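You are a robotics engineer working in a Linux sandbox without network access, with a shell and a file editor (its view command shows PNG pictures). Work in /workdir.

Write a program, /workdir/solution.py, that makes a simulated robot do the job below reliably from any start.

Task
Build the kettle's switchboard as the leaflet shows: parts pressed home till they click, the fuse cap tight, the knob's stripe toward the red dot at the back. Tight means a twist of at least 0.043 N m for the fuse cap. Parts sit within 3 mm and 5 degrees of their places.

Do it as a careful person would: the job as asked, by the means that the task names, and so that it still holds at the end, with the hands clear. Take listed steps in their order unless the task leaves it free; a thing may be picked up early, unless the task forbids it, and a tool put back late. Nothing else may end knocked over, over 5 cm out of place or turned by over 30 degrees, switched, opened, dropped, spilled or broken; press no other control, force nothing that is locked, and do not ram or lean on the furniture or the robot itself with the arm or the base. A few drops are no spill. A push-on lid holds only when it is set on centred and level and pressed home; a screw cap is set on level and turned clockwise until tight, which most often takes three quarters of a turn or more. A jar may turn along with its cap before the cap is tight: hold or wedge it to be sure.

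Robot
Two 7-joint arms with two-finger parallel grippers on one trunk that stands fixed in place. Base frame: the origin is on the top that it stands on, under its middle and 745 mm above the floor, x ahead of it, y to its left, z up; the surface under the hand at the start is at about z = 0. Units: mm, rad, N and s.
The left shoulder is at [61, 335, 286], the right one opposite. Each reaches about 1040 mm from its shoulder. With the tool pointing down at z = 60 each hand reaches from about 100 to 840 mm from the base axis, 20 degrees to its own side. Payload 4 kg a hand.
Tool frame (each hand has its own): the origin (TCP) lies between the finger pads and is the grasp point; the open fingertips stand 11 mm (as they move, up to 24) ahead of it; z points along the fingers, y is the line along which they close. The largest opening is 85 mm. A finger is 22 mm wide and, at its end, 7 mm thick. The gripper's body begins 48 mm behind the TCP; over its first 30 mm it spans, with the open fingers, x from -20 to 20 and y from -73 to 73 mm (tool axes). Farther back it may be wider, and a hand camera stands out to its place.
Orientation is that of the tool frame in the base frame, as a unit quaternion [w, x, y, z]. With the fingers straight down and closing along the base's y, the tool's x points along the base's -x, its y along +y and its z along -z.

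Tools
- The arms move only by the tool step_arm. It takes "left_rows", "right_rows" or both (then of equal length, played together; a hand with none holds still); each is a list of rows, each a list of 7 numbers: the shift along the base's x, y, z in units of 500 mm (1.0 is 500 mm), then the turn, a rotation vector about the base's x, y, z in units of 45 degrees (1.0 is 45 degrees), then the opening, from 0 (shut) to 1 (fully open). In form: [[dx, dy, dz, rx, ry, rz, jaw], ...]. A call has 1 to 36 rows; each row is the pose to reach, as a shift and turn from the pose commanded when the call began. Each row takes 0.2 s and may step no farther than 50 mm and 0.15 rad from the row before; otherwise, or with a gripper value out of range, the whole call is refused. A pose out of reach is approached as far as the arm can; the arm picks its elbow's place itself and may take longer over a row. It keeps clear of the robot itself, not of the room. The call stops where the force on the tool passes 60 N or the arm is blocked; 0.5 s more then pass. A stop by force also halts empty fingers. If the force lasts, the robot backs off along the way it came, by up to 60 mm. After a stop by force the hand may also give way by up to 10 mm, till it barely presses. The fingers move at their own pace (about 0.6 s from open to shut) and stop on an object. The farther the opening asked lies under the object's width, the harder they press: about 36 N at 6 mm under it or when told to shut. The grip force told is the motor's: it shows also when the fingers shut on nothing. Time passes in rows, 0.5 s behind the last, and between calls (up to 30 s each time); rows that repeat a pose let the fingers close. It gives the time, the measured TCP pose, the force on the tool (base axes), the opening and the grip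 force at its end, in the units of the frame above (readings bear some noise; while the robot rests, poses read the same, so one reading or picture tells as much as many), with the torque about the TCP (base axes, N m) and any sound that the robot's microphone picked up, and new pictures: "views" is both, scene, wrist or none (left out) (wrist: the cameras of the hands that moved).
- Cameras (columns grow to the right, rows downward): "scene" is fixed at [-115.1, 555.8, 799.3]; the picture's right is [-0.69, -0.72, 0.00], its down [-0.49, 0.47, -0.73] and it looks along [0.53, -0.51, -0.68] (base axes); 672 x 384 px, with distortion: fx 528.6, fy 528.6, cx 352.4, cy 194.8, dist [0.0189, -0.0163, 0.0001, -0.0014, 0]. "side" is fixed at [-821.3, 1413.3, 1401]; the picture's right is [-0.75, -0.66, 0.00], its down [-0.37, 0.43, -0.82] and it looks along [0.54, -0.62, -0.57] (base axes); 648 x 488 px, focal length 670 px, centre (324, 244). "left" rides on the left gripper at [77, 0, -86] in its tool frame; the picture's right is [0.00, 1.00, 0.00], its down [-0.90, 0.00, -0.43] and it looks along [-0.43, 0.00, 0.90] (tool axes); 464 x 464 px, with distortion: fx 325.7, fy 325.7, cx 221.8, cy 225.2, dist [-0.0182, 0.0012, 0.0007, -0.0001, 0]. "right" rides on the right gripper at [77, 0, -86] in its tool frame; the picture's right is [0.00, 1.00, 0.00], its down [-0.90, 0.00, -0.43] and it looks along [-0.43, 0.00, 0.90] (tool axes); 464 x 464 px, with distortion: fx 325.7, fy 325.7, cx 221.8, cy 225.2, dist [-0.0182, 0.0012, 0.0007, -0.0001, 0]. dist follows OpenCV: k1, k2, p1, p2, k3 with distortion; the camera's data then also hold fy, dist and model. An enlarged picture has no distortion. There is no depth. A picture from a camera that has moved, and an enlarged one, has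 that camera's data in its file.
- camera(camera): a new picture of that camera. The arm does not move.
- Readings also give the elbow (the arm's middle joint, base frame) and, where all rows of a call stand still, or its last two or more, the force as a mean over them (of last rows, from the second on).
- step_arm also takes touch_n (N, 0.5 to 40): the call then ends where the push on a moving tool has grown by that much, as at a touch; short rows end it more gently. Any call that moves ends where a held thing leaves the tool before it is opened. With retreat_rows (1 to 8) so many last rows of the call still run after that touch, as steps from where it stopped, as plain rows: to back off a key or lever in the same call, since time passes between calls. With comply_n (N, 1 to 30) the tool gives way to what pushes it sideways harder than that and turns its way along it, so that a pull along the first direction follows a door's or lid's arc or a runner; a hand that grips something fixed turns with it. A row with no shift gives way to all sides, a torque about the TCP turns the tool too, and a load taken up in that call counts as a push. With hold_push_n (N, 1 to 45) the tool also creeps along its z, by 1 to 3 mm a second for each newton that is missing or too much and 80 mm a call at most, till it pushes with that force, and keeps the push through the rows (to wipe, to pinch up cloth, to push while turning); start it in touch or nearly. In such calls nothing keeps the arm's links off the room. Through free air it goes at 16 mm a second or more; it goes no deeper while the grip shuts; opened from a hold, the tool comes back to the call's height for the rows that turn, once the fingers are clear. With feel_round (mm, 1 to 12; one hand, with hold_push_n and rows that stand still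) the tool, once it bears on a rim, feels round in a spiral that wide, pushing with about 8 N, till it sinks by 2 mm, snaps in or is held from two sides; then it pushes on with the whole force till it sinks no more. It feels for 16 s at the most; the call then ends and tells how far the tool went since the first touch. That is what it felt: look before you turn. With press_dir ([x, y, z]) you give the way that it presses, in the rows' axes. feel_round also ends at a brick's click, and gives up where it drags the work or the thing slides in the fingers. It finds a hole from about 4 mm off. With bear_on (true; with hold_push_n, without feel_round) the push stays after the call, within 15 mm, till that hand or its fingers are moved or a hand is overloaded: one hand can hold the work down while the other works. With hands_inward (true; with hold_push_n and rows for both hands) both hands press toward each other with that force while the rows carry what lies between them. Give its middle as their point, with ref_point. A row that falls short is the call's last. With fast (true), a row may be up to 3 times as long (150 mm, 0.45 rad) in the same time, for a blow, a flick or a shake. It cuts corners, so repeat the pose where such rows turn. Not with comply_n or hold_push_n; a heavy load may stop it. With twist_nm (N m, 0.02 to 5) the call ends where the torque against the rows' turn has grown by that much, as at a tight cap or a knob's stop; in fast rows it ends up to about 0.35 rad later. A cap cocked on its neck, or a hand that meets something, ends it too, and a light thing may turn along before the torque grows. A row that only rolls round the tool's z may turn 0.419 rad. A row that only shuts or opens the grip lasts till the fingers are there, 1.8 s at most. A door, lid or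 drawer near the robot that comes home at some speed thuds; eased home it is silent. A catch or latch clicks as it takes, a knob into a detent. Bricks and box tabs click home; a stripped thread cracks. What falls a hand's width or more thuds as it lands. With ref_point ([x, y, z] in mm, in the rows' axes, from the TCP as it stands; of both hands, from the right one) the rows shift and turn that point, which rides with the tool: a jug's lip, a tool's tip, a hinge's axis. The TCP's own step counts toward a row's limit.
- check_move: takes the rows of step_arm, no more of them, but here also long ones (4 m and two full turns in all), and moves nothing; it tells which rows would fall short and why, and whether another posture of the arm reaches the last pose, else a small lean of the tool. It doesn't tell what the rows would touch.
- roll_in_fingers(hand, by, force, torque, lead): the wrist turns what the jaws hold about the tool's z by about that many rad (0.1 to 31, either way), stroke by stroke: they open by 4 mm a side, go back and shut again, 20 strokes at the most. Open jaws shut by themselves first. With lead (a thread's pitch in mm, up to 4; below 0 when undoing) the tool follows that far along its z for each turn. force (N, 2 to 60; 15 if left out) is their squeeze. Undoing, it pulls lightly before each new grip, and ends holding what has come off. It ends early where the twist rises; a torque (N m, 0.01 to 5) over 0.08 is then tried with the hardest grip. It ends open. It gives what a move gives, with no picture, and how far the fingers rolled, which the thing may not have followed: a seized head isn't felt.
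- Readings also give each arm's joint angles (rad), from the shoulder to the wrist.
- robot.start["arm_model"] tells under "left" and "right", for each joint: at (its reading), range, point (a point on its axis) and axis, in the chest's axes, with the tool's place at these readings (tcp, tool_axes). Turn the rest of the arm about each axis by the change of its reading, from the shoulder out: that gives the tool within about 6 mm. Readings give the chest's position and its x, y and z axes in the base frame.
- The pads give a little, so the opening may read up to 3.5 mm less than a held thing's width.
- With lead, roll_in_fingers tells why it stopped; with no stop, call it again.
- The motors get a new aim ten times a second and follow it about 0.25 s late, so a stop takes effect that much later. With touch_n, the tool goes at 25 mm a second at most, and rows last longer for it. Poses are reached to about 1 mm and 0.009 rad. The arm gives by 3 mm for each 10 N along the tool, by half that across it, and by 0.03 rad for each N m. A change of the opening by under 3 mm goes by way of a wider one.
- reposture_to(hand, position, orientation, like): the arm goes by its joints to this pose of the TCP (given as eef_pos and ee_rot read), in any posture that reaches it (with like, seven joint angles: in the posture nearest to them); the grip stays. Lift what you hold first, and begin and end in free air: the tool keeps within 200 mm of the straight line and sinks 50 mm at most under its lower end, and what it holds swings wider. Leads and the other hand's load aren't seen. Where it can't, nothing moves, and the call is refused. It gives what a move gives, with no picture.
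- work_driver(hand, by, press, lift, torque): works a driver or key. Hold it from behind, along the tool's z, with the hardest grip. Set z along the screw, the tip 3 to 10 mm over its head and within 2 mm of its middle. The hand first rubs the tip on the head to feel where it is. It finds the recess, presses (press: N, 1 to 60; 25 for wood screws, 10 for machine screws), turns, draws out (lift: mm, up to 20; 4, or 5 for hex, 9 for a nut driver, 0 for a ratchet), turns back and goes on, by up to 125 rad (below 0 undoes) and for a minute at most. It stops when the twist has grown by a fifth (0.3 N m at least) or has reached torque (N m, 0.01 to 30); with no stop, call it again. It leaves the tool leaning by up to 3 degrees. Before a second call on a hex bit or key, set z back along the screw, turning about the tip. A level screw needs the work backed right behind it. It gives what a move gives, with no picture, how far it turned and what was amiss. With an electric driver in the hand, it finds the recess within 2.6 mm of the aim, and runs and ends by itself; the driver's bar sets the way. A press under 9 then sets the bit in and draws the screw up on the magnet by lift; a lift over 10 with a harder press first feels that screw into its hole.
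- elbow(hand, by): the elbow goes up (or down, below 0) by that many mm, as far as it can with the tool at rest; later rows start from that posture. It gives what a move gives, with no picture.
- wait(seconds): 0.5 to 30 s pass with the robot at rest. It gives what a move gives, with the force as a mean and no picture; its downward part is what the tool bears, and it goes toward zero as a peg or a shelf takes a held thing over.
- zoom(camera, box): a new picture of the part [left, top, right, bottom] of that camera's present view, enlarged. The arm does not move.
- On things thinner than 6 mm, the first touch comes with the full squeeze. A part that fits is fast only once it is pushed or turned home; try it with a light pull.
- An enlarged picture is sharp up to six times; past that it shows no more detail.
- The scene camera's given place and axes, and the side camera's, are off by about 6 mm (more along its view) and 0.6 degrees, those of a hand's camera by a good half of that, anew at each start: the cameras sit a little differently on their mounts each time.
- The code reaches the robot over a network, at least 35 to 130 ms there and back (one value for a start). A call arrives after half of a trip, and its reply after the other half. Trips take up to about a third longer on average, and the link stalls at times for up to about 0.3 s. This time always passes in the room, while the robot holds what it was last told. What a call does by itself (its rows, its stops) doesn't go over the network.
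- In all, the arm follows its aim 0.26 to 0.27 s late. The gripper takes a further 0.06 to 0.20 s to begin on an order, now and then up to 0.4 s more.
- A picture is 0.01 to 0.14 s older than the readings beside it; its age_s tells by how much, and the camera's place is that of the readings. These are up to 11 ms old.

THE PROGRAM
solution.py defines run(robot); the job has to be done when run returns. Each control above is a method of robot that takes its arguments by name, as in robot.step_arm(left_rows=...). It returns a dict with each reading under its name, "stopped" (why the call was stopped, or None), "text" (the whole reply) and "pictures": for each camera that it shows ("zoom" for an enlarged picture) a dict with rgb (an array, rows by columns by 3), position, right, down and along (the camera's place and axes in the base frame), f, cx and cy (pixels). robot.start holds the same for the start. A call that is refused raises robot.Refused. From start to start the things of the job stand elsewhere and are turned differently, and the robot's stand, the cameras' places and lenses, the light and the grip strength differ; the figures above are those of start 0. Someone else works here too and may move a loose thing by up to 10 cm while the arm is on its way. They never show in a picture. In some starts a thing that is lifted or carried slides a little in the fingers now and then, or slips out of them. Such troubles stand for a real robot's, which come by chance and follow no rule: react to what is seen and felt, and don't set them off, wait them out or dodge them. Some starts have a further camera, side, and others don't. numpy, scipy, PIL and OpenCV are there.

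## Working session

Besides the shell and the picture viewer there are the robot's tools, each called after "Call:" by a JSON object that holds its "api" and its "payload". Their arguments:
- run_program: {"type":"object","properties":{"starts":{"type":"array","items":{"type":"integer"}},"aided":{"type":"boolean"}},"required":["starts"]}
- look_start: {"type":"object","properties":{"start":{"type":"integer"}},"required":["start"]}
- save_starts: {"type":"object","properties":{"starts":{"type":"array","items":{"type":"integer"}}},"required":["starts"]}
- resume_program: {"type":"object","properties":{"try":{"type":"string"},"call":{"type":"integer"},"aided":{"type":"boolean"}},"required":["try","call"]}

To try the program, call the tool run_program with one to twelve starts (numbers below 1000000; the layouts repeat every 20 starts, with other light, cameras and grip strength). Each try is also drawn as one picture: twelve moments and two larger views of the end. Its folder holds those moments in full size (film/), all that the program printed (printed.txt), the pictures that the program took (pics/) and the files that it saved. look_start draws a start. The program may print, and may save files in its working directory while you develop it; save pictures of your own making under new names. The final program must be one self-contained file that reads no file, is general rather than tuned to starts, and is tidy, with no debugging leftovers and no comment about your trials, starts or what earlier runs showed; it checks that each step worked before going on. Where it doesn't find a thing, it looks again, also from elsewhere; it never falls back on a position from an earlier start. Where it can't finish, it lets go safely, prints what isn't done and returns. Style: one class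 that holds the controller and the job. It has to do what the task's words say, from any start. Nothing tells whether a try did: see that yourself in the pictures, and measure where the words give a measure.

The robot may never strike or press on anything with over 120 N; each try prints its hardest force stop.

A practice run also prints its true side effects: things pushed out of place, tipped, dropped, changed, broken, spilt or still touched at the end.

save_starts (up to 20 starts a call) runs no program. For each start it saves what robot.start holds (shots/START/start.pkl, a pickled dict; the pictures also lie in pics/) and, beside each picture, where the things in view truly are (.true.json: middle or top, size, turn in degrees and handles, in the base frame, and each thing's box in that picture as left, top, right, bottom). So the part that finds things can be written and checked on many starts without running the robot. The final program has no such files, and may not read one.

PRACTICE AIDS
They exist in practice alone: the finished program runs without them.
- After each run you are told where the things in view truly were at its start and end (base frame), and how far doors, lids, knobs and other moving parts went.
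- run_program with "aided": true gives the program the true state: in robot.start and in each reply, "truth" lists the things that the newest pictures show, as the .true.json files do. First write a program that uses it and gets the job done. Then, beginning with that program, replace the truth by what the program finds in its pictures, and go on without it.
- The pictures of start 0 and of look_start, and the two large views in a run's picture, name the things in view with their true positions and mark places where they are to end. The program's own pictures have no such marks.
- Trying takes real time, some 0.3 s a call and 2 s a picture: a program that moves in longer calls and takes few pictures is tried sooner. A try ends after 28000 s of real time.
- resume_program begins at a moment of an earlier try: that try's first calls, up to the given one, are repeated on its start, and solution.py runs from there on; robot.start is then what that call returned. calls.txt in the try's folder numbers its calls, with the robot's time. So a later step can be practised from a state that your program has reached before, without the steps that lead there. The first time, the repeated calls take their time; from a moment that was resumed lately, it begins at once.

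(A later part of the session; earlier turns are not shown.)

```bash
cd /workdir && ls && wc -l src/*.py dev2/*.py && cat build2.sh lg.sh sm.sh py.sh
```

```text
build2.sh
build_dev.sh
dbg.py
dev
dev2
ed.py
keep
lg.sh
lib.py
log.txt
meas.py
mock.py
mont.py
pics
plot_layouts.py
py.sh
runs
shots
sm.sh
solution.py
src
start0
truth.py
   183 src/a_geom.py
   110 src/b_things.py
   188 src/c1_pictures.py
   345 src/c2_find.py
   218 src/d_arm.py
    76 src/e_grasps.py
   197 src/y1_control.py
   164 src/y2_search.py
    85 src/y3_plan.py
   319 src/y4_job.py
    26 dev2/big.py
    16 dev2/cal.py
    29 dev2/d1.py
    41 dev2/d2.py
    16 dev2/d3.py
    51 dev2/log.py
  2064 total
cd /workdir; (for f in src/[a-x]*.py; do cat $f; printf '\n\n'; done; cat src/y*.py; cat dev2/log.py; for n in "$@"; do cat dev2/$n.py; done) > solution.py; python3 -c "import ast;ast.parse(open('solution.py').read())"
# usage: lg.sh run from to
sed -e 's/ q=\[[^]]*\]//' -e 's/ M=\[[^]]*\]//' -e 's/cpu=0\.[0-9] //' -e "s/{'touch_n': \([0-9.]*\)}/T\1/" -e 's/move_exactly/mx/' -e 's/step //' -e 's/, /,/g' runs/$1/log.txt | grep -v 'zoom' | awk -v a=$2 -v b=$3 '/^#/{n=substr($1,2)+0} n>=a&&n<=b' | cut -c1-${4:-220}
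# usage: sm.sh run part-regex : summary lines while fitting matching parts
awk -v pat="$2" 'BEGIN{n=split("fuse holder,pilot lamp,red switch,three-pin socket,white switch,two-pin socket,timer unit,cover frame,fuse,fuse cap,timer knob,night light,end",P,",");k=1} /^#/{c=$1} {if (P[k] ~ pat && /^>>|PRINT|REFUSED|Error|File/) print c,$0} /fit ====/{k++}' runs/$1/log.txt | grep -v "sight_case True" | sed -e 's/, /,/g' -e 's/>> //' | cut -c1-${3:-170}
cd /workdir; python3 -c "import sys; sys.argv=sys.argv[1:]; sys.path.insert(0,'/workdir'); exec(compile(open(sys.argv[0]).read(),sys.argv[0],'exec'))" "$@"
```

```bash
cd /workdir && cat src/a_geom.py src/b_things.py
```

```text
import itertools
import re
from types import SimpleNamespace

import cv2
import numpy as np
from scipy.optimize import least_squares, linear_sum_assignment
from scipy.spatial import ConvexHull
from scipy.spatial.transform import Rotation

# ---------------------------------------------------------------- poses (4 x 4, mm)

EX, EY, EZ = np.eye(3)


def unit(v):
    v = np.asarray(v, float)
    return v / (np.linalg.norm(v, axis=-1, keepdims=True) + 1e-12)


def pose(rotation=None, position=(0, 0, 0)):
    T = np.eye(4)
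    if rotation is not None:
        T[:3, :3] = rotation
    T[:3, 3] = position
    return T


def shift(x=0.0, y=0.0, z=0.0):
    return pose(None, (x, y, z))


def turn(axis, degrees):
    return pose(Rotation.from_rotvec(unit(axis) * np.radians(degrees)).as_matrix())


def twist(v):
    """The pose for a rotation vector followed by a shift."""
    return pose(cv2.Rodrigues(np.array(v[:3], float))[0], v[3:])


def rotvec(R):
    return Rotation.from_matrix(R[:3, :3]).as_rotvec()


def inverse(T):
    return pose(T[:3, :3].T, -T[:3, :3].T @ T[:3, 3])


def apply(T, points):
    return np.asarray(points, float) @ T[:3, :3].T + T[:3, 3]


def angle_between(a, b):
    return float(np.degrees(np.arccos(np.clip(unit(a) @ unit(b), -1, 1))))


def tilt(T):
    return angle_between(T[:3, 2], EZ)


def about(point, T):
    """The motion T, made about this point."""
    return pose(None, point) @ T @ pose(None, -np.asarray(point))


def spread_directions(count):
    z, a = 1 - (2 * np.arange(count) + 1) / count, 2.39996 * np.arange(count)
    return np.c_[np.sqrt(1 - z * z) * np.cos(a), np.sqrt(1 - z * z) * np.sin(a), z]


def leaning(source, target):
    """The shortest turn that takes one direction to another."""
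    axis = np.cross(source, target)
    return turn(axis if np.linalg.norm(axis) > 1e-9 else EX, angle_between(source, target))


def gap(A, B):
    """How far two poses lie apart: mm and degrees."""
    return float(np.linalg.norm(A[:3, 3] - B[:3, 3])), float(np.degrees(np.linalg.norm(rotvec(A @ inverse(B)))))


# ---------------------------------------------------------------- shapes: convex solids and the marks drawn on them

COLOURS = ("black", "white", "grey", "red", "orange", "green", "steel", "gold", "brown", "mat", "wood", "print", "any")


def block(width, depth, low, high, x=0.0, y=0.0):
    return np.array([(x + i * width / 2, y + k * depth / 2, z) for i in (-1, 1) for k in (-1, 1) for z in (low, high)])


def ring(diameter, z, x=0.0, y=0.0, sides=24):
    a = np.arange(sides) * 2 * np.pi / sides
    return np.c_[x + diameter / 2 * np.cos(a), y + diameter / 2 * np.sin(a), np.full(sides, float(z))]


def lathe(*profile, x=0.0, y=0.0, sides=24):
    """A round solid through the given (diameter, height) pairs."""
    return np.vstack([ring(diameter, z, x, y, sides) for diameter, z in profile])


def outline(width, depth, z, x=0.0, y=0.0):
    return np.array([(x + i * width / 2, y + k * depth / 2, z) for i, k in ((-1, -1), (1, -1), (1, 1), (-1, 1))])


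def planes_of(points):
    equations = ConvexHull(points).equations
    return equations[np.unique(np.round(equations, 5) + 0.0, axis=0, return_index=True)[1]]


def moved_planes(T, plane_sets):
    back = inverse(T)
    return [planes @ back for planes in plane_sets]


def edge_samples(solids, marks, spacing):
    """Rows of place, direction, the normals on either side, length, and 0 / 1 / 2 for a crease, a rounding, a mark."""
    rows = []

    def add(a, b, first, second, kind):
        length = np.linalg.norm(b - a)
        count = max(1, round(length / spacing))
        for t in (np.arange(count) + 0.5) / count:
            rows.append([*(a + t * (b - a)), *((b - a) / length), *first, *second, length / count, kind])

    for points, _ in solids:
        hull = ConvexHull(points)
        for i, (corners, neighbours) in enumerate(zip(hull.simplices, hull.neighbors)):
            for opposite, k in enumerate(neighbours):
                first, second = hull.equations[i, :3], hull.equations[k, :3]
                if k > i and first @ second < 0.9999:
                    add(*points[np.delete(corners, opposite)], first, second, first @ second > 0.45)
    for points, normal, _ in marks:
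        for a, b in zip(points, np.roll(points, -1, axis=0)):
            add(a, b, normal, normal, 2)
    return np.array(rows)


def skin_samples(solids, marks, spacing):
    """Rows of place, normal, area and colour, spread evenly over the surfaces."""
    rows = []
    for points, colour in solids:
        hull = ConvexHull(points)
        a, b, c = points[hull.simplices].transpose(1, 0, 2)
        areas = np.linalg.norm(np.cross(b - a, c - a), axis=1) / 2
        count = max(12, int(areas.sum() / spacing ** 2))
        steps = np.arange(count) + 0.5
        face = np.searchsorted(np.cumsum(areas), steps / count * areas.sum())
        u, v = np.sqrt(steps * 0.7548777 % 1)[:, None], (steps * 0.5698403 % 1)[:, None]
        places = (1 - u) * a[face] + u * (1 - v) * b[face] + u * v * c[face]
        rows.append(np.c_[places, hull.equations[face, :3], np.tile((areas.sum() / count, COLOURS.index(colour)), (count, 1))])
    rows = np.vstack(rows)
    for points, normal, colour in marks:
        if colour:
            prism = planes_of(np.vstack([points - 0.5 * normal, points + 0.5 * normal]))
            rows[(rows[:, :3] @ prism[:, :3].T + prism[:, 3]).max(1) < 0, 7] = COLOURS.index(colour)
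    return rows


def make_shape(solids, marks=(), spacing=1.5):
    """A shape from convex solids (points, colour) and closed marks (points, normal, colour) that lie on them."""
    edges, skin = edge_samples(solids, marks, spacing), skin_samples(solids, marks, 1.8 * spacing)
    corners = np.vstack([points for points, _ in solids])
    return SimpleNamespace(points=edges[:, :3], tangents=edges[:, 3:6], first=edges[:, 6:9], second=edges[:, 9:12],
                           length=edges[:, 12], rounded=edges[:, 13] == 1, mark=edges[:, 13] == 2,
                           skin=skin[:, :3], normals=skin[:, 3:6], area=skin[:, 6], colour=skin[:, 7].astype(int),
                           solids=solids, marks=marks, planes=[planes_of(points) for points, _ in solids],
                           corners=corners[ConvexHull(corners).vertices], middle=(corners.min(0) + corners.max(0)) / 2,
                           size=np.ptp(corners, axis=0), skin_shown=None, edges_shown=None)


def hidden(points, eye, plane_sets, clearance=0.25):
    """Which points the convex solids hide from the eye."""
    rays = eye - points
    covered = np.zeros(len(points), bool)
    for planes in plane_sets:
        height = points @ planes[:, :3].T + planes[:, 3] + clearance
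        slope = rays @ planes[:, :3].T
        t = -height / np.where(np.abs(slope) < 1e-9, 1e-9, slope)
        enter = np.where(slope < 0, t, 0).max(1)
        leave = np.where(slope >= 0, t, 1).min(1)
        covered |= np.maximum(enter, 0) < np.minimum(leave, 1)
    return covered
# ---------------------------------------------------------------- the things of the job
# Each thing's own axes: x along the switchboard, y toward its back, z up.

BOARD_TOP, CASE_TOP = 9.0, 59.0
SLOTS = ((-100.8, 22), (-78.2, 22), (-55.6, 22), (-22.0, 44), (11.6, 22), (45.2, 44), (89.8, 44))
CASE = make_shape([(block(280, 104, -50, -40), "brown"), (block(248, 66, -40, 0), "white")],
                  [(outline(width - 3.4, 34.6, 0, x), EZ, "any") for x, width in SLOTS], spacing=3)
FUSE_STAND, LIGHT_STAND, FRAME_REST = shift(-310, 95), shift(320, 92), shift(0, -85, 10)
BOARD = make_shape([(block(735.6, 295.6, -1, 0), "mat"), (block(28, 28, 0, 12, *FUSE_STAND[:2, 3]), "wood"),
                    (block(48, 40, 0, 18, *LIGHT_STAND[:2, 3]), "any"),
                    *[(block(12, 70, 0, 10, x, FRAME_REST[1, 3]), "wood") for x in (-80, 80)]], spacing=6)
LEAFLET = make_shape([(np.array([(x, y, z) for x in (-210, 210) for y, z in ((0, 0), (124, 265), (128, 263), (6, 0))]),
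                       "print"), (block(420, 189, 0, 1, y=100.5), "print")], spacing=8)
LEAFLET_ROOM = np.array([(x, y, z) for x in (-210, 210) for y, z in ((0, 0), (124, 265), (130, 265), (195, 0))])

ROOM = [block(4000, 4000, -200, -BOARD_TOP), block(740, 300, -BOARD_TOP, 0), block(4000, 200, -BOARD_TOP, 2000, y=545),
        block(200, 4000, -BOARD_TOP, 2000, x=815)]
TABLE_TOP = np.array([(-610, -400), (680, 410)])
UNSEEN_ROOM = [block(4000, 4000, -200, 110), block(600, 4000, 0, 275, x=750), block(200, 4000, 0, 2000, x=835),
               block(4000, 200, 0, 2000, y=-775)]


def module(width, colour, solids=(), marks=()):
    """A flange on a black body with a brass clip at either end."""
    body = np.vstack([block(width - 6.4, 31.6, 0, 0), block(width - 4, 34, 1.2, 20.15)])
    clips = [(np.array([(x, side * 17.0, z) for x, z in ((-3.1, 3), (3.1, 3), (3.1, 12), (-3.1, 12))]), side * EY, "any")
             for side in (-1, 1)]
    return make_shape([(body, "black"), (block(width - 0.3, 39.7, 20.15, 30.85), colour), *solids], [*clips, *marks])


def rocker(colour):
    return [(np.vstack([block(17, 0, 31, 32.4), block(17, 0, 31, 34, y=y)]), colour) for y in (-16, 16)]


def holes(*places):
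    return [(ring(diameter, 31, x, y, 16), EZ, "any") for diameter, x, y in places]


def dial():
    ticks = [(apply(turn(EZ, angle), outline(0.6, 3.1, 31, 0, 16)), EZ, None) for angle in range(30, 360, 30)]
    return [(ring(5, 31, 0, 16.6, 12), EZ, "red"), *ticks]


def rounded_box(width, depth, low, high, radius):
    inset = [(0, 1, 1), (1, 0, 1), (1, 1, 0), (0.3, 0.3, 1), (0.3, 1, 0.3), (1, 0.3, 0.3)]
    return np.vstack([block(width - 2 * radius * i, depth - 2 * radius * k, low + radius * n, high - radius * n)
                      for i, k, n in inset])


def make_part(name, shape, seat, band, entry, release, press, folds=2, is_round=False, stand=None):
    """
    seat: its place in the case's axes; band: the heights between which it is gripped;
    entry, release: how far over its seat it meets its guide, and where it is let go;
    press: the opening and height of the fingertips that press it home, and their force;
    folds: how many turns of it fit (0: any); stand: its holder in the board's axes, if it cannot stand alone.
    """
    return SimpleNamespace(name=name, shape=shape, seat=seat, band=band, entry=entry, release=release, press=press,
                           folds=folds, is_round=is_round, stand=stand, clicks=press[2] > 10)


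def slot_part(name, slot, shape, top=31.0, folds=2):
    return make_part(name, shape, shift(SLOTS[slot][0], 0, -20), (20, 31), 20, 10, (22, top, 25), folds)


PARTS = {part.name: part for part in (
    slot_part("fuse holder", 0, module(22, "black", [(lathe((11.4, 31), (11.4, 37), (10.6, 38)), "black")],
                                       [(ring(8, 38, sides=16), EZ, None)])),
    slot_part("pilot lamp", 1, module(22, "orange", [(block(16, 30, 31, 33), "orange")]), 33),
    slot_part("red switch", 2, module(22, "red", rocker("red")), 33.7),
    slot_part("three-pin socket", 3, module(44, "white", marks=holes((7.4, 0, 11), (5.5, -9.5, -8), (5.5, 9.5, -8))), folds=1),
    slot_part("white switch", 4, module(22, "white", rocker("white")), 33.7),
    slot_part("two-pin socket", 5, module(44, "grey", marks=holes((5.9, -9.5, 0), (5.9, 9.5, 0)))),
    slot_part("timer unit", 6, module(44, "white", [(lathe((6, 31), (6, 40.5), (4, 42), sides=12), "steel")], dial()), folds=1),
    make_part("cover frame", make_shape([*[(block(246, 9.4, 0, 9, y=y), "gold") for y in (-25.3, 25.3)],
                                         *[(block(10.4, 41.2, 0, 9, x=x), "gold") for x in (-117.8, 117.8)]], spacing=3),
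              shift(), (0, 9), 11, 3, (45, 9, 30)),
    make_part("fuse", make_shape([(lathe((6, low), (6, high), sides=16), colour)
                                  for low, high, colour in ((6, 29, "any"), (0, 6, "steel"), (29, 35, "steel"))], spacing=1),
              shift(SLOTS[0][0], 0, -6.7), (0, 35), 24.7, 6, (0, 35, 4), 0, True, FUSE_STAND),
    make_part("fuse cap", make_shape([(lathe((19.6, 0), (19.3, 21)), "black")], [(ring(12.6, 0), -EZ, None)]),
              shift(SLOTS[0][0], 0, 11), (0, 21), 7.5, 2.5, (0, 21, 4), 0, True),
    make_part("timer knob", make_shape([(lathe((25.3, 0), (23.5, 17)), "black")],
                                       [(outline(2.6, 11, 17, 0, 5.6), EZ, "white"), (ring(6.4, 0, sides=12), -EZ, None)]),
              shift(SLOTS[6][0], 0, 11.3), (0, 17), 10.7, 3, (0, 17, 18), 1, True),
    make_part("night light", make_shape([(rounded_box(38, 34, 16, 38, 3), "green"),
                                         (lathe((27, 38), (26, 42), (21.5, 46), (12, 49), (3, 50)), "white"),
                                         *[(lathe((2.4, 0), (4.2, 2), (4.2, 16), x=x, sides=8), "any") for x in (-9.5, 9.5)]]),
              shift(SLOTS[5][0], 0, -5), (18, 36), 16, 7, (0, 50, 40), stand=LIGHT_STAND @ shift(z=1)))}
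FRAME = PARTS["cover frame"]


def seats(part):
    """All the turns of a part's seat that are as good as one another."""
    return [part.seat @ turn(EZ, angle) for angle in range(0, 360, 360 // (part.folds or 12))]


def misturn(part, T):
    """By how many degrees a part at T, in the case's axes, is turned from the nearest way that it should sit."""
    return part.folds and (np.degrees(np.arctan2(T[1, 0], T[0, 0])) + 180 / part.folds) % (360 / part.folds) - 180 / part.folds


def assembly(names):
    """The case with these parts in their places, as one shape."""
    solids, marks = list(CASE.solids), list(CASE.marks)
    for part in map(PARTS.get, names):
        solids += [(apply(part.seat, points), colour) for points, colour in part.shape.solids
                   if apply(part.seat, points)[:, 2].max() > 0.5]
        marks += [(apply(part.seat, points), normal, colour) for points, normal, colour in part.shape.marks
                  if normal[2] > 0.5]
    return make_shape(solids, marks, spacing=3)
```

```bash
cd /workdir && cat src/c1_pictures.py
```

```text
# ---------------------------------------------------------------- pictures

def make_view(picture, hand, tcp, mount):
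    """A hand camera's picture, with the tool's pose and the camera's."""
    u, _, vt = np.linalg.svd(np.c_[picture["right"], picture["down"], picture["along"]])
    tool = pose(u @ vt @ CAMERA_IN_TOOL[:3, :3].T, tcp)
    rgb = np.ascontiguousarray(picture["rgb"])
    tone = cv2.GaussianBlur(rgb.astype(np.float32), (0, 0), 0.8)
    return SimpleNamespace(rgb=rgb, tone=tone, hand=hand, tool=tool, T=tool @ mount, f=float(picture["f"]),
                           centre=np.array([picture["cx"], picture["cy"]], float), size=np.array(rgb.shape[1::-1]),
                           robot_depth=np.full(rgb.shape[:2], 1e4, np.float32))


def project(view, points):
    local = (np.asarray(points, float) - view.T[:3, 3]) @ view.T[:3, :3]
    depth = np.maximum(local[..., 2:], 1.0)
    return view.centre + view.f * local[..., :2] / depth, depth[..., 0]


def sight_lines(view, pixels):
    pixels = np.asarray(pixels, float)
    local = np.concatenate([(pixels - view.centre) / view.f, np.ones(pixels.shape[:-1] + (1,))], -1)
    return unit(local @ view.T[:3, :3].T)


def on_level(view, pixels, z):
    rays = sight_lines(view, pixels)
    return view.T[:3, 3] + rays * ((z - view.T[2, 3]) / np.minimum(rays[..., 2:], -0.05))


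def in_picture(view, pixels, margin=2):
    return ((pixels >= margin) & (pixels <= view.size - 1 - margin)).all(-1)


def sample(image, pixels):
    grid = np.ascontiguousarray(pixels, np.float32).reshape(len(pixels), -1, 2)
    values = cv2.remap(image, grid, None, cv2.INTER_LINEAR, borderMode=cv2.BORDER_REPLICATE)
    return values.reshape(pixels.shape[:-1] + image.shape[2:])


def mask_robot(view, spheres, margin):
    """Note for each pixel how near the camera the robot's own body is."""
    view.robot_depth[max(0, int(view.centre[1] + 0.58 * view.f)):] = 0
    local = (spheres[:, :3] - view.T[:3, 3]) @ view.T[:3, :3]
    for centre, radius in sorted(zip(local, spheres[:, 3] * 1.06 + margin), key=lambda item: -item[0][2]):
        distance = np.linalg.norm(centre)
        if distance > 1.2 * radius:
            side = unit(np.cross(centre, EX + 0.3 * EY))
            rim = centre + ring(2 * radius * distance / np.sqrt(distance ** 2 - radius ** 2), 0, sides=12)[:, :2] @ [
                side, np.cross(unit(centre), side)]
            if rim[:, 2].min() > 5:
                pixels = np.clip(view.centre + view.f * rim[:, :2] / rim[:, 2:], -2e4, 2e4)
                cv2.fillConvexPoly(view.robot_depth, np.round(pixels).astype(np.int32), float(centre[2] - radius))


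def in_sight(view, points, screens=()):
    pixels, depth = project(view, points)
    column, row = np.clip(np.round(pixels), 0, view.size - 1).astype(int).T
    return (in_picture(view, pixels, 3) & (depth < view.robot_depth[row, column])
            & ~hidden(points, view.T[:3, 3], screens, 0.0))


def facing_edges(shape, eye):
    """The edge samples that show from the eye (in the shape's axes), and how plain each should be."""
    rays = eye - shape.points
    first, second = (rays * shape.first).sum(1) > 0, (rays * shape.second).sum(1) > 0
    index = np.flatnonzero(np.where(shape.rounded, first ^ second, first | second))
    index = index[~hidden(shape.points[index], eye, shape.planes)]
    return index, np.where((first ^ second)[index] | shape.mark[index], 1.0, 0.4)


def seen_edges(shape, T, view, screens=()):
    index, plain = facing_edges(shape, apply(inverse(T), view.T[:3, 3]))
    keep = in_sight(view, apply(T, shape.points[index]), screens)
    return index[keep], plain[keep]


def match_edges(shape, T, view, index, reach):
    """Look across each predicted edge, up to reach mm, for the likeliest edge in the picture."""
    world = apply(T, shape.points[index])
    pixels, depth = project(view, world)
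    along = project(view, world + 0.1 * shape.tangents[index] @ T[:3, :3].T)[0] - pixels
    scale = view.f / np.median(depth)
    weight = shape.length[index] * np.minimum(1, np.linalg.norm(along, axis=1) / (0.1 * scale))
    along = unit(along)
    across = along[:, ::-1] * (-1, 1)
    span = int(np.ceil(reach * scale)) + 2
    steps = np.arange(-span - 1, span + 2)
    grid = (pixels[:, None, None] + steps[:, None, None] * across[:, None, None]
            + np.array([-1.5, 0, 1.5])[:, None] * along[:, None, None])
    tone = sample(view.tone, grid)
    profile = tone.mean(2)
    slope = np.linalg.norm(profile[:, 2:] - profile[:, :-2], axis=2) / 2
    drift = np.linalg.norm(tone[:, 1:-1, 2] - tone[:, 1:-1, 0], axis=2) / 3
    inner = slope[:, 1:-1]
    peak = (inner >= slope[:, :-2]) & (inner > slope[:, 2:]) & (drift[:, 1:-1] < 0.7 * inner)
    contrast = inner ** 2 * 64 / (profile[:, 2:-2].mean(2) + 6)
    strength = peak * contrast / (contrast + 25)
    best = (strength * np.exp(-0.5 * (steps[2:-2] / (0.6 * span)) ** 2)).argmax(1)
    rows = np.arange(len(best))
    before, at, after = (slope[rows, best + k] for k in range(3))
    offset = steps[2:-2][best] + np.clip(0.5 * (before - after) / np.minimum(before - 2 * at + after, -1e-6), -0.5, 0.5)
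    return SimpleNamespace(world=world, pixels=pixels, across=across, offset=offset, depth=depth, scale=scale,
                           strength=strength[rows, best], weight=weight, index=index)


FREE, RESTING, LEVEL = (0.02,) * 6, (0.15, 0.15, 0.15, 0.02, 0.02, 1.5), (1e3, 1e3, 0.02, 0.02, 0.02, 1e3)


def fit_pose(shape, T, views, reaches=(3, 2, 1.2, 0.8, 0.5), stiffness=FREE, screens=(), axes=np.eye(3), start=None):
    """Move a shape till its edges lie on those in the views; stiffness holds back its turn and shift in these axes."""
    start = T if start is None else start
    spring = np.kron(np.eye(2), axes) * np.array(stiffness, float) * (20, 20, 20, 1, 1, 1)
    spring = spring @ spring.T
    for reach in reaches:
        middle = apply(T, shape.middle)
        slopes, errors, weights = [], [], []
        for view in views:
            index, plain = seen_edges(shape, T, view, screens)
            if len(index) > 2:
                m = match_edges(shape, T, view, index, reach)
                slant = ((m.pixels - view.centre) * m.across).sum(1) / view.f
                push = np.c_[m.across, -slant] @ view.T[:3, :3].T
                slopes.append(np.c_[np.cross(m.world - middle, push), push])
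                errors.append(m.offset * m.depth / view.f)
                weights.append(m.strength * m.weight * np.sqrt(plain) * min(1, m.scale / 4))
        if not slopes:
            break
        J, error, weight = np.vstack(slopes), np.concatenate(errors), np.concatenate(weights)
        gone = np.r_[rotvec(T[:3, :3] @ start[:3, :3].T), middle - apply(start, shape.middle)]
        step = np.zeros(6)
        for width in (0.6, 0.4, 0.25, 0.2):
            w = weight / (1 + ((error - J @ step) / (width * reach)) ** 2) ** 2
            step = np.linalg.solve(J.T @ (J * w[:, None]) + spring + np.diag((40, 40, 40, 0.1, 0.1, 0.1)),
                                   J.T @ (w * error) - spring @ gone)
        T = about(middle, twist(step)) @ T
    return T


def edge_support(shape, T, views, tolerance=0.35, screens=()):
    """The share of the predicted edges that the views confirm, and the length that was looked at."""
    found = total = 0.0
    for view in views:
        index, plain = seen_edges(shape, T, view, screens)
        if len(index) > 2:
            m = match_edges(shape, T, view, index, tolerance)
            width = max(tolerance * m.scale, 0.8)
            found += (m.weight * plain * m.strength * np.exp(-0.5 * (m.offset / width) ** 2)).sum()
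            total += (m.weight * plain).sum()
    return found / (total + 1e-6), total


def best_fit(shape, guesses, views, reaches, stiffness=FREE, screens=()):
    """Of the fits from several guesses the one that the views confirm best, and how well."""
    fits = [fit_pose(shape, T, views, reaches[:3], stiffness, screens) for T in guesses]
    T = max(fits, key=lambda T: edge_support(shape, T, views, reaches[2], screens)[0])
    T = fit_pose(shape, T, views, reaches[2:], stiffness, screens)
    return T, edge_support(shape, T, views, reaches[-1], screens)[0]


def around(T, step):
    return [shift(step * i, step * k) @ T for i, k in ((0, 0), (1, 1), (1, -1), (-1, 1), (-1, -1))]


def calibrate(views, mounts, case):
    """The cameras' mounts and the pose of the case that agree with all these views of it."""
    seen = []
    for view in views:
        T, support = best_fit(CASE, around(case, 5), [view], (8, 5, 3, 2, 1.2, 0.8, 0.6), (8, 8, 0.1, 0.02, 0.02, 0.1))
        index, plain = seen_edges(CASE, T, view)
        if support > 0.3 and len(index) > 100:
            seen.append((view, match_edges(CASE, T, view, index, 0.6), np.sqrt(plain)))

    def unpack(p):
        return ({hand: mounts[hand] @ twist(p[6 * i:6 * i + 6] / (100, 100, 100, 1, 1, 1)) for i, hand in enumerate(HANDS)},
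                case @ shift(*p[12:14]) @ turn(EZ, p[14]))

    def errors(p):
        new_mounts, new_case = unpack(p)
        parts = [0.02 * p]
        for view, m, plain in seen:
            moved = SimpleNamespace(T=view.tool @ new_mounts[view.hand], f=view.f, centre=view.centre)
            miss = ((project(moved, apply(new_case, CASE.points[m.index]))[0] - m.pixels) * m.across).sum(1) - m.offset
            parts.append(miss / m.scale * plain * np.sqrt(m.strength * m.weight / 3))
        return np.concatenate(parts)

    rough = least_squares(errors, np.zeros(15)).x
    return *unpack(least_squares(errors, rough, loss="soft_l1", f_scale=0.2).x), [view.hand for view, _, _ in seen]
```

```bash
cd /workdir && cat src/c2_find.py
```

```text
# ---------------------------------------------------------------- finding things by their colours and edges

# colour: share, then the means and the spreads of log red / green, log green / blue and log brightness, against the mat's
PALETTE = {
    "black": ((.35, .28, -.14, -.15, .03, .04, .35), (.25, .09, .07, -1.45, .1, .08, .3), (.2, .5, .32, -1.15, .08, .13, .28),
              (.2, .28, -.01, -1.05, .08, .07, .4)),
    "white": ((.7, .28, -.13, .95, .03, .04, .16), (.15, .29, -.07, .65, .03, .04, .2), (.15, .3, 0, .05, .07, .07, .45)),
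    "grey": ((.8, .255, -.16, .5, .025, .035, .2), (.2, .26, -.05, -.35, .08, .07, .4)),
    "red": ((.4, 1.37, -.03, -.14, .12, .05, .2), (.3, 1.05, -.12, .27, .15, .04, .2), (.2, 1.4, .14, -.75, .25, .1, .25),
            (.1, .65, -.16, .65, .2, .04, .2)),
    "orange": ((.4, .78, .64, .17, .06, .17, .3), (.4, .85, 1.17, 0, .05, .33, .3), (.15, .64, .25, .55, .07, .14, .15),
               (.05, .4, -.1, .9, .1, .1, .15)),
    "green": ((.45, -.11, .32, .2, .04, .06, .22), (.35, -.09, .4, -.26, .09, .07, .25), (.2, 0, .2, .36, .07, .08, .28)),
    "steel": ((.5, .31, 0, 0, .05, .06, .35), (.4, .29, -.08, .5, .04, .05, .35), (.1, .15, 0, .1, .08, .05, .3)),
    "gold": ((.45, .43, .38, .43, .025, .08, .18), (.25, .39, .22, .6, .025, .09, .18), (.2, .42, .53, -.5, .07, .15, .25),
             (.1, .31, .03, .7, .05, .2, .4)),
    "brown": ((.4, .65, .4, -.7, .04, .09, .33), (.35, .59, .23, -.4, .05, .08, .25), (.25, .48, .03, .06, .06, .08, .26)),
    "mat": ((.85, 0, 0, 0, .03, .03, .18), (.15, .01, .03, -.42, .035, .035, .2)),
    "wood": ((.45, .49, .25, .33, .03, .05, .16), (.35, .46, .19, .52, .03, .06, .16), (.15, .52, .3, .05, .035, .045, .24),
             (.05, .53, .32, -.35, .04, .05, .2), (.04, .15, .08, .05, .08, .04, .25), (.04, .33, .15, .15, .08, .05, .3))}
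SHADES = (np.arange(-0.4, 1.9, 0.02), np.arange(-0.5, 1.7, 0.025), np.arange(-2.0, 1.5, 0.1))
VIEW_DIRECTIONS = spread_directions(150)
ORIENTATIONS = np.array([turn(EZ, yaw) @ leaning(up, EZ) for up in (EZ, -EZ, EX, -EX, EY, -EY, *spread_directions(60))
                         for yaw in range(0, 360, 18)])


def colour_table():
    """How well each colour explains each shade, from 0 to 1; and how surely the shade is that of a part."""
    density = np.zeros((len(COLOURS), *map(len, SHADES)), np.float32)
    for colour, lumps in PALETTE.items():
        for share, *lump in lumps:
            bells = [np.exp(-0.5 * ((axis - mean) / spread) ** 2) / spread for axis, mean, spread in zip(SHADES, lump, lump[3:])]
            density[COLOURS.index(colour)] += share * np.einsum("i,j,k->ijk", *bells)
    density = density.reshape(len(COLOURS), -1)
    parts, ground = density[:COLOURS.index("gold")].max(0), density[COLOURS.index("mat"):].max(0)
    fits = (density + 0.01) / (density + 0.03 + np.maximum(0.03 * density.max(0), 0.4 * (ground - density)))
    mat, wood = fits[COLOURS.index("mat")].copy(), fits[COLOURS.index("wood")]
    fits[COLOURS.index("mat")], fits[COLOURS.index("print")] = (1 + mat - wood) / 2, 0.8 - 0.8 * np.maximum(mat, wood)
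    fits[COLOURS.index("any")] = 0.6
    return fits, parts / (parts + 3 * ground + 0.1)


FITS, FOREGROUND = colour_table()


def mat_colour(view):
    pixels = view.tone[view.robot_depth > 500]
    red, green, blue = pixels.T
    pixels = pixels[(green > 1.04 * red) & (green > 1.1 * blue) & (green > 25)]
    return np.median(pixels, 0) if len(pixels) > 8000 else None


def read_shades(view, mat):
    logs = np.log(view.tone + 6) - np.log(mat + 6).astype(np.float32)
    features = (logs[..., 0] - logs[..., 1], logs[..., 1] - logs[..., 2], logs.mean(2))
    view.shade = np.ravel_multi_index([np.round((feature - axis[0]) / (axis[1] - axis[0])).astype(int)
                                       for feature, axis in zip(features, SHADES)], [*map(len, SHADES)], mode="clip").astype(np.int32)
    view.unexplained, view.slants = view.robot_depth > 5000, None


def edge_nearness(view):
    """For each of six slants how near each pixel is to an edge of that slant, from 0 to 1."""
    if view.slants is None:
        coarse = min(1.0, 1.8 * view.T[2, 3] / view.f)
        root = np.sqrt(cv2.resize(view.tone, None, fx=coarse, fy=coarse, interpolation=cv2.INTER_AREA) + 6)
        right, down = cv2.Sobel(root, -1, 1, 0), cv2.Sobel(root, -1, 0, 1)
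        slopes = [np.linalg.norm(right * np.cos(a) + down * np.sin(a), axis=2) for a in np.arange(6, dtype=np.float32) * np.pi / 6]
        sharp = [np.maximum(0, slopes[k - 3] - 1.5 * slopes[k]) ** 2 for k in range(6)]
        view.slants = np.array([cv2.resize(cv2.GaussianBlur(s / (s + 4), (0, 0), 1.2), view.size) for s in sharp])
    return view.slants


def silhouette(view, points, grow):
    """The pixels that a convex solid, grown by so many mm, covers."""
    mask = np.zeros(view.shade.shape, np.uint8)
    pixels, depth = project(view, points)
    hull = cv2.convexHull(np.clip(np.round(pixels), -2e4, 2e4).astype(np.int32))
    cv2.fillConvexPoly(mask, hull, 1)
    cv2.polylines(mask, [hull], True, 1, int(np.clip(2 * grow * view.f / np.median(depth), 1, 80)))
    return mask > 0


def explain(view, things, grow=2.5):
    """Mark the pixels that the robot and the known things (by name: shape and pose) account for."""
    view.unexplained = view.robot_depth > 5000
    for name, (shape, T) in things.items():
        if in_picture(view, project(view, apply(T, shape.points))[0], -60).any() or name in ("case", "leaflet"):
            pieces = {"leaflet": [(LEAFLET_ROOM, "any")], "board": [piece for piece in shape.solids if piece[1] == "any"],
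                      "case": shape.solids + [(points, "any") for points, _, _ in shape.marks]}.get(name, shape.solids)
            for points, colour in pieces:
                covered = silhouette(view, apply(T, points), grow)
                if name == "case" and colour != "any":
                    covered[covered] = FITS[COLOURS.index(colour)][view.shade[covered]] > 0.2
                view.unexplained &= ~covered


def find_spots(view, board, level=20.0):
    """Patches in a part's colours that nothing known explains: their place, size and area in each colour."""
    scale = view.f / np.linalg.norm(on_level(view, view.size / 2, level) - view.T[:3, 3])
    brush = np.ones((max(3, 2 * int(1.5 * scale) + 1),) * 2, np.uint8)
    mask = ((FOREGROUND[view.shade] > 0.5) & view.unexplained).astype(np.uint8)
    mask = cv2.morphologyEx(cv2.morphologyEx(mask, cv2.MORPH_OPEN, brush), cv2.MORPH_CLOSE, brush)
    count, labels = cv2.connectedComponents(mask)
    rim = cv2.dilate(np.pad(view.robot_depth < 5000, 1, constant_values=True).astype(np.uint8), brush)[1:-1, 1:-1]
    spots = []
    for label in range(1, count):
        rows, columns = np.nonzero(labels == label)
        places = on_level(view, np.c_[columns, rows], level)
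        middle = on_level(view, (columns.mean(), rows.mean()), level)
        pixel_area = (project(view, middle)[1] / view.f) ** 2
        size = 2 * np.linalg.norm(places - middle, axis=1).max()
        on_board = apply(inverse(board), middle)[:2]
        if len(rows) * pixel_area > 50 and size < 190 and (TABLE_TOP[0] < on_board).all() and (on_board < TABLE_TOP[1]).all():
            areas = (FITS[:, view.shade[rows, columns]] > 0.6).sum(1) * pixel_area
            spots.append(SimpleNamespace(point=middle, size=size, view=view, area=len(rows) * pixel_area, areas=areas,
                                         ray=unit(middle - view.T[:3, 3]), whole=not rim[rows, columns].any()))
    return spots


def height_map(things):
    """The height of whatever lies under a place, in cells of 3 mm."""
    heights = np.zeros((500, 700), np.float32)
    solids = [apply(T, points) for name, (shape, T) in things.items() if name != "leaflet" for points, _ in shape.solids]
    for points in sorted(solids, key=lambda points: points[:, 2].max()):
        hull = cv2.convexHull(np.round(points[:, 1::-1] / 3 + (350, 100)).astype(np.int32))
        cv2.fillConvexPoly(heights, hull, float(points[:, 2].max()))
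    return heights


def height_under(heights, points):
    cells = np.clip(np.round(points[..., :2] / 3 + (100, 350)).astype(int), 0, np.array(heights.shape) - 1)
    return heights[cells[..., 0], cells[..., 1]]


def lift_needed(shape, poses, heights):
    """How far each of the poses has to rise to rest on what lies under it."""
    points = np.vstack([shape.corners[::1 + len(shape.corners) // 40], shape.skin[::1 + len(shape.skin) // 60]])
    world = points @ poses[:, :3, :3].transpose(0, 2, 1) + poses[:, None, :3, 3]
    return (height_under(heights, world) - world[..., 2]).max(1)


def facing(shape, poses, view):
    """The poses in the camera's axes, and for each the direction from which the camera sees the shape."""
    if shape.skin_shown is None:
        eyes = shape.middle + 400 * VIEW_DIRECTIONS
        shape.skin_shown = np.array([~hidden(shape.skin, eye, shape.planes) for eye in eyes])
        shape.edges_shown = np.array([np.bincount(*facing_edges(shape, eye), len(shape.points)) for eye in eyes])
    local = (inverse(view.T) @ poses).astype(np.float32)
    return local, unit(-np.einsum("nij,ni->nj", local[:, :3, :3], local[:, :3, 3]) - shape.middle)


def sighted(view, local, points, weights):
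    """For rows of poses and weighted points: pose and point numbers, places, pixel rows and columns, and weights."""
    which, index = np.nonzero(weights)
    places = (points.astype(np.float32) @ local[:, :3, :3].transpose(0, 2, 1) + local[:, None, :3, 3])[which, index]
    column, row = (np.float32(view.centre + 0.5) + view.f * places[:, :2] / np.maximum(places[:, 2:], 1)).astype(int).T
    inside = (column >= 0) & (column < view.size[0]) & (row >= 0) & (row < view.size[1])
    row, column = row * inside, column * inside
    return which, index, places, row, column, weights[which, index] * (inside & view.unexplained[row, column])


def colour_scores(shape, poses, views, samples):
    """For each pose the area that shows the right colour less the area that does not, and the area looked at."""
    step = max(1, len(shape.skin) // (2 * samples))
    score, looked_at = np.zeros((2, len(poses)))
    for view in views:
        local, towards = facing(shape, poses, view)
        weights = np.maximum(0, towards @ shape.normals[::step].T) * shape.skin_shown[:, ::step][(towards @ VIEW_DIRECTIONS.T).argmax(1)]
        which, index, places, row, column, area = sighted(view, local, shape.skin[::step], weights * shape.area[::step] * step)
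        area *= (view.T[2, 3] / np.maximum(places[:, 2], 50)) ** 2
        score += np.bincount(which, area * (2 * FITS[shape.colour[::step][index], view.shade[row, column]] - 1), len(poses))
        looked_at += np.bincount(which, area, len(poses))
    return score, looked_at


def rough_scores(shape, poses, views, samples):
    """For each pose how well colours and edges fit."""
    step = max(1, len(shape.points) // (4 * samples))
    score = colour_scores(shape, poses, views, samples)[0]
    for view in views:
        local, towards = facing(shape, poses, view)
        weights = (shape.edges_shown * shape.length)[:, ::step][(towards @ VIEW_DIRECTIONS.T).argmax(1)] * step
        which, index, places, row, column, length = sighted(view, local, shape.points[::step], weights)
        along = (shape.tangents[::step].astype(np.float32) @ local[:, :3, :3].transpose(0, 2, 1))[which, index]
        right, down = (along[:, :2] - places[:, :2] * along[:, 2:] / np.maximum(places[:, 2:], 1)).T
        nearness = edge_nearness(view)[np.round(np.arctan2(down, right) * 6 / np.pi).astype(int) % 6, row, column]
        score += np.bincount(which, length * np.hypot(right, down) * 14 * (nearness - 0.15), len(poses))
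    return score


def climb(shape, poses, views, steps, settle, samples):
    """Shake the poses by the given (keep, tries, turn, shift) steps and keep for each what scores best."""
    random = np.random.default_rng(0)
    scores = rough_scores(shape, poses, views, samples)
    for keep, tries, turn_by, shift_by in steps:
        poses = poses[np.argsort(-scores)[:keep]]
        shaken = np.repeat(poses, tries, 0)
        noise = random.normal(size=(len(shaken), 6)) * np.r_[np.radians(turn_by), shift_by]
        noise[::tries] = 0
        middles = shaken[:, :3, :3] @ shape.middle + shaken[:, :3, 3] + noise[:, 3:]
        shaken[:, :3, :3] = Rotation.from_rotvec(noise[:, :3]).as_matrix() @ shaken[:, :3, :3]
        shaken[:, :3, 3] = middles - shaken[:, :3, :3] @ shape.middle
        shaken = settle(shaken)
        table = rough_scores(shape, shaken, views, samples).reshape(-1, tries)
        poses, scores = shaken[np.arange(len(table)) * tries + table.argmax(1)], table.max(1)
    return poses[np.argsort(-scores)]


def find_level(shape, guess, spread, views, screens=()):
    """A large thing that stands level within (mm, mm, degrees) of a guess: its pose and how well its edges fit."""
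    offsets = np.random.default_rng(0).uniform(-1, 1, (600, 3)) * spread
    poses = np.array([guess] + [shift(x, y) @ guess @ turn(EZ, yaw) for x, y, yaw in offsets])
    steps = [(keep, 12, (0, 0, size / 4), (size, size, 0)) for keep, size in ((20, 16), (10, 10), (6, 6), (4, 4), (3, 3), (3, 2))]
    poses = climb(shape, poses, views, steps, lambda poses: poses, 1000)
    return best_fit(shape, [*poses[1:], *around(poses[0], 6)], views, (12, 7, 4, 3, 2, 1.5), LEVEL, screens)


def surroundings(things):
    """What a part may rest on and hide behind."""
    screens = [moved_planes(T, shape.planes[1:] if shape is BOARD else shape.planes) for shape, T in things.values()]
    return SimpleNamespace(heights=height_map(things), screens=sum(screens, []))


def judge(part, T, views, scene):
    colour, area = (float(value[0]) for value in colour_scores(part.shape, T[None], views, 1000))
    support, length = edge_support(part.shape, T, views, 0.5, scene.screens)
    return SimpleNamespace(part=part, T=T, support=support, colour=colour / (area + 1e-6), area=area,
                           score=colour + 12 * length * (support - 0.2),
                           plausible=support > 0.36 and length > 0.6 * part.shape.size.max() and support + colour / (area + 1e-6) > 0.9)


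def lookalikes(part, T):
    """Poses in which the part has much the same outline."""
    turns = [turn(EZ, angle) for angle in (range(0, 360, 20) if part.is_round else (0, 90, 180, 270))]
    if part.folds != 1:
        turns = turns[:1 if part.is_round else 2]
    if part.name in ("fuse cap", "timer knob", "fuse holder"):
        turns += [turn(EY, 180) @ R for R in turns]
    return [T @ about(part.shape.middle, R) for R in turns]


def refine(part, T, views, scene, reaches=(4, 2.5, 1.5, 1, 0.7)):
    """Fit a lying or standing part's edges; one that stands about upright is set right on what is under it."""
    found = judge(part, fit_pose(part.shape, T, views, reaches, RESTING, scene.screens), views, scene)
    if tilt(found.T) < 14:
        middle = apply(found.T, part.shape.middle)
        upright = about(middle, leaning(found.T[:3, 2], EZ)) @ found.T
        lifts = [*height_under(scene.heights, middle + ring(10, 0, sides=4)) - upright[2, 3],
                 *lift_needed(part.shape, upright[None], scene.heights), *[T[2, 3] - upright[2, 3]] * (tilt(T) < 0.01)]
        lift, ray = min(lifts, key=abs), middle - views[0].T[:3, 3]
        if abs(lift) < 7:
            upright = shift(*ray * lift / min(ray[2], -50)) @ upright
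            level = judge(part, fit_pose(part.shape, upright, views, reaches[1:], LEVEL, scene.screens), views, scene)
            if level.score > (0.75 if tilt(found.T) < 7 else 0.94) * found.score:
                return level
    return found


def group_spots(spots):
    """For each thing the two or three clearest patches that show it from different places."""
    groups = []
    for spot in sorted(spots, key=lambda spot: (not spot.whole, -spot.area)):
        group = min(groups, key=lambda group: np.linalg.norm(group[0].point - spot.point), default=None)
        if group is None or np.linalg.norm(group[0].point - spot.point) > max(20, 0.45 * group[0].size):
            groups.append([spot])
        elif spot.whole == group[0].whole and all(gap(spot.view.T, other.view.T)[0] > 20 for other in group):
            group.append(spot)
    return [group[:3] for group in groups]


def rough_poses(part, spots, heights):
    """Poses in which the part's colours cover the patches well, no two leaning alike, and the best score."""
    shape, views = part.shape, [spot.view for spot in spots[:2]]
    ups = ORIENTATIONS[:, 2, :3]
    poses = ORIENTATIONS[(part.folds == 1) | ((ups[:, 0] > -0.01) & ((np.abs(ups[:, 1]) < 0.3) | (not part.is_round)))].copy()

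    def settle(poses):
        poses[:, 2, 3] += lift_needed(shape, poses, heights)
        return poses

    poses[:, :3, 3] = spots[0].point - poses[:, :3, :3] @ shape.middle
    poses[:, :3, 3] += lift_needed(shape, poses, heights)[:, None] * spots[0].ray / spots[0].ray[2]
    wide = max(4.0, (spots[0].size - np.linalg.norm(shape.size)) / 2)
    steps = [(120, 6, 4, wide), (60, 8, 5, 3), (30, 12, 4, 2), (16, 16, 3, 1.2), (8, 24, 2, 0.7)]
    free = climb(shape, settle(poses), views, [(keep, tries, (a, a, a), (d, d, 0)) for keep, tries, a, d in steps], settle, 100)
    standing = climb(shape, poses[:20], views, [(keep // 4, 2 * tries, (0, 0, a), (d, d, 0)) for keep, tries, a, d in steps], settle, 100)
    guesses = []
    for T in free:
        if len(guesses) < 3 and all(angle_between(T[2, :3], other[2, :3]) > 15 for other in guesses):
            guesses.append(T)
    guesses = np.array([*guesses, standing[0]])
    scores = rough_scores(shape, guesses, views, 200)
    return guesses[scores > 0.7 * scores.max()], scores.max()


def best_of(fits):
    return max(fits, key=lambda fit: fit.score)


def best_lookalike(found, views, scene):
    part = found.part
    poses = sorted(lookalikes(part, found.T)[1:], key=lambda T: -judge(part, T, views, scene).score)[:2]
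    return best_of([found, *(refine(part, T, views, scene, (3, 2, 1.2, 0.7)) for T in poses)])


def recognise(names, spots, scene):
    """For each of the named parts that these patches could be, its best fit."""
    views = [spot.view for spot in spots]
    rough = {name: rough_poses(PARTS[name], spots, scene.heights) for name in names if could_be(PARTS[name], spots)}
    enough = max([0.2 * spots[0].area, *(0.6 * score for _, score in rough.values())])
    fits = {name: best_of(refine(PARTS[name], T, views, scene) for T in guesses)
            for name, (guesses, score) in rough.items() if score > enough}
    leader = fits and best_of(fits.values())
    for name, fit in fits.items():
        if fit is not leader and np.allclose(fit.part.shape.size[:2], leader.part.shape.size[:2], atol=7):
            fit = best_of([fit, refine(fit.part, leader.T, views, scene)])
        fits[name] = best_lookalike(fit, views, scene)
    return fits


def could_be(part, spots):
    """Whether the patches show enough of the part's main colour."""
    colour = "green" if part.name == "night light" else part.shape.solids[-1 if part.is_round else 1][1]
    return any(spot.areas[COLOURS.index(colour)] > min(0.15 * spot.area, 200) for spot in spots)


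def identify(names, spots, scene):
    """Share the named parts out among the patches: the fits that are plausible, by name."""
    fits = [recognise(names, group, scene) for group in group_spots(spots)]
    scores = np.array([[fit[name].score if name in fit and fit[name].plausible else 0 for name in names] for fit in fits])
    pairs = zip(*linear_sum_assignment(scores, maximize=True)) if fits else ()
    return {names[k]: fits[i][names[k]] for i, k in pairs if scores[i, k] > 0.8 * scores[i].max()}


def find_frame(near, views, scene):
    """The cover frame, wherever it lies around a place."""
    def settle(poses):
        poses[:, 2, 3] += lift_needed(FRAME.shape, poses, scene.heights)
        return poses

    offsets = np.random.default_rng(0).uniform(-1, 1, (4000, 3)) * (150, 150, 90)
    poses = np.array([near] + [shift(x, y) @ near @ turn(EZ, yaw) for x, y, yaw in offsets])
    steps = [(keep, 12, (size / 3, size / 3, size / 3), (size, size, 0)) for keep, size in ((80, 12), (40, 8), (20, 5), (10, 3), (5, 2))]
    poses = climb(FRAME.shape, settle(poses), views, steps, settle, 200)
    return best_of(refine(FRAME, T, views, scene, (8, 5, 3, 2, 1.2)) for T in (near, *poses[:3]))
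```

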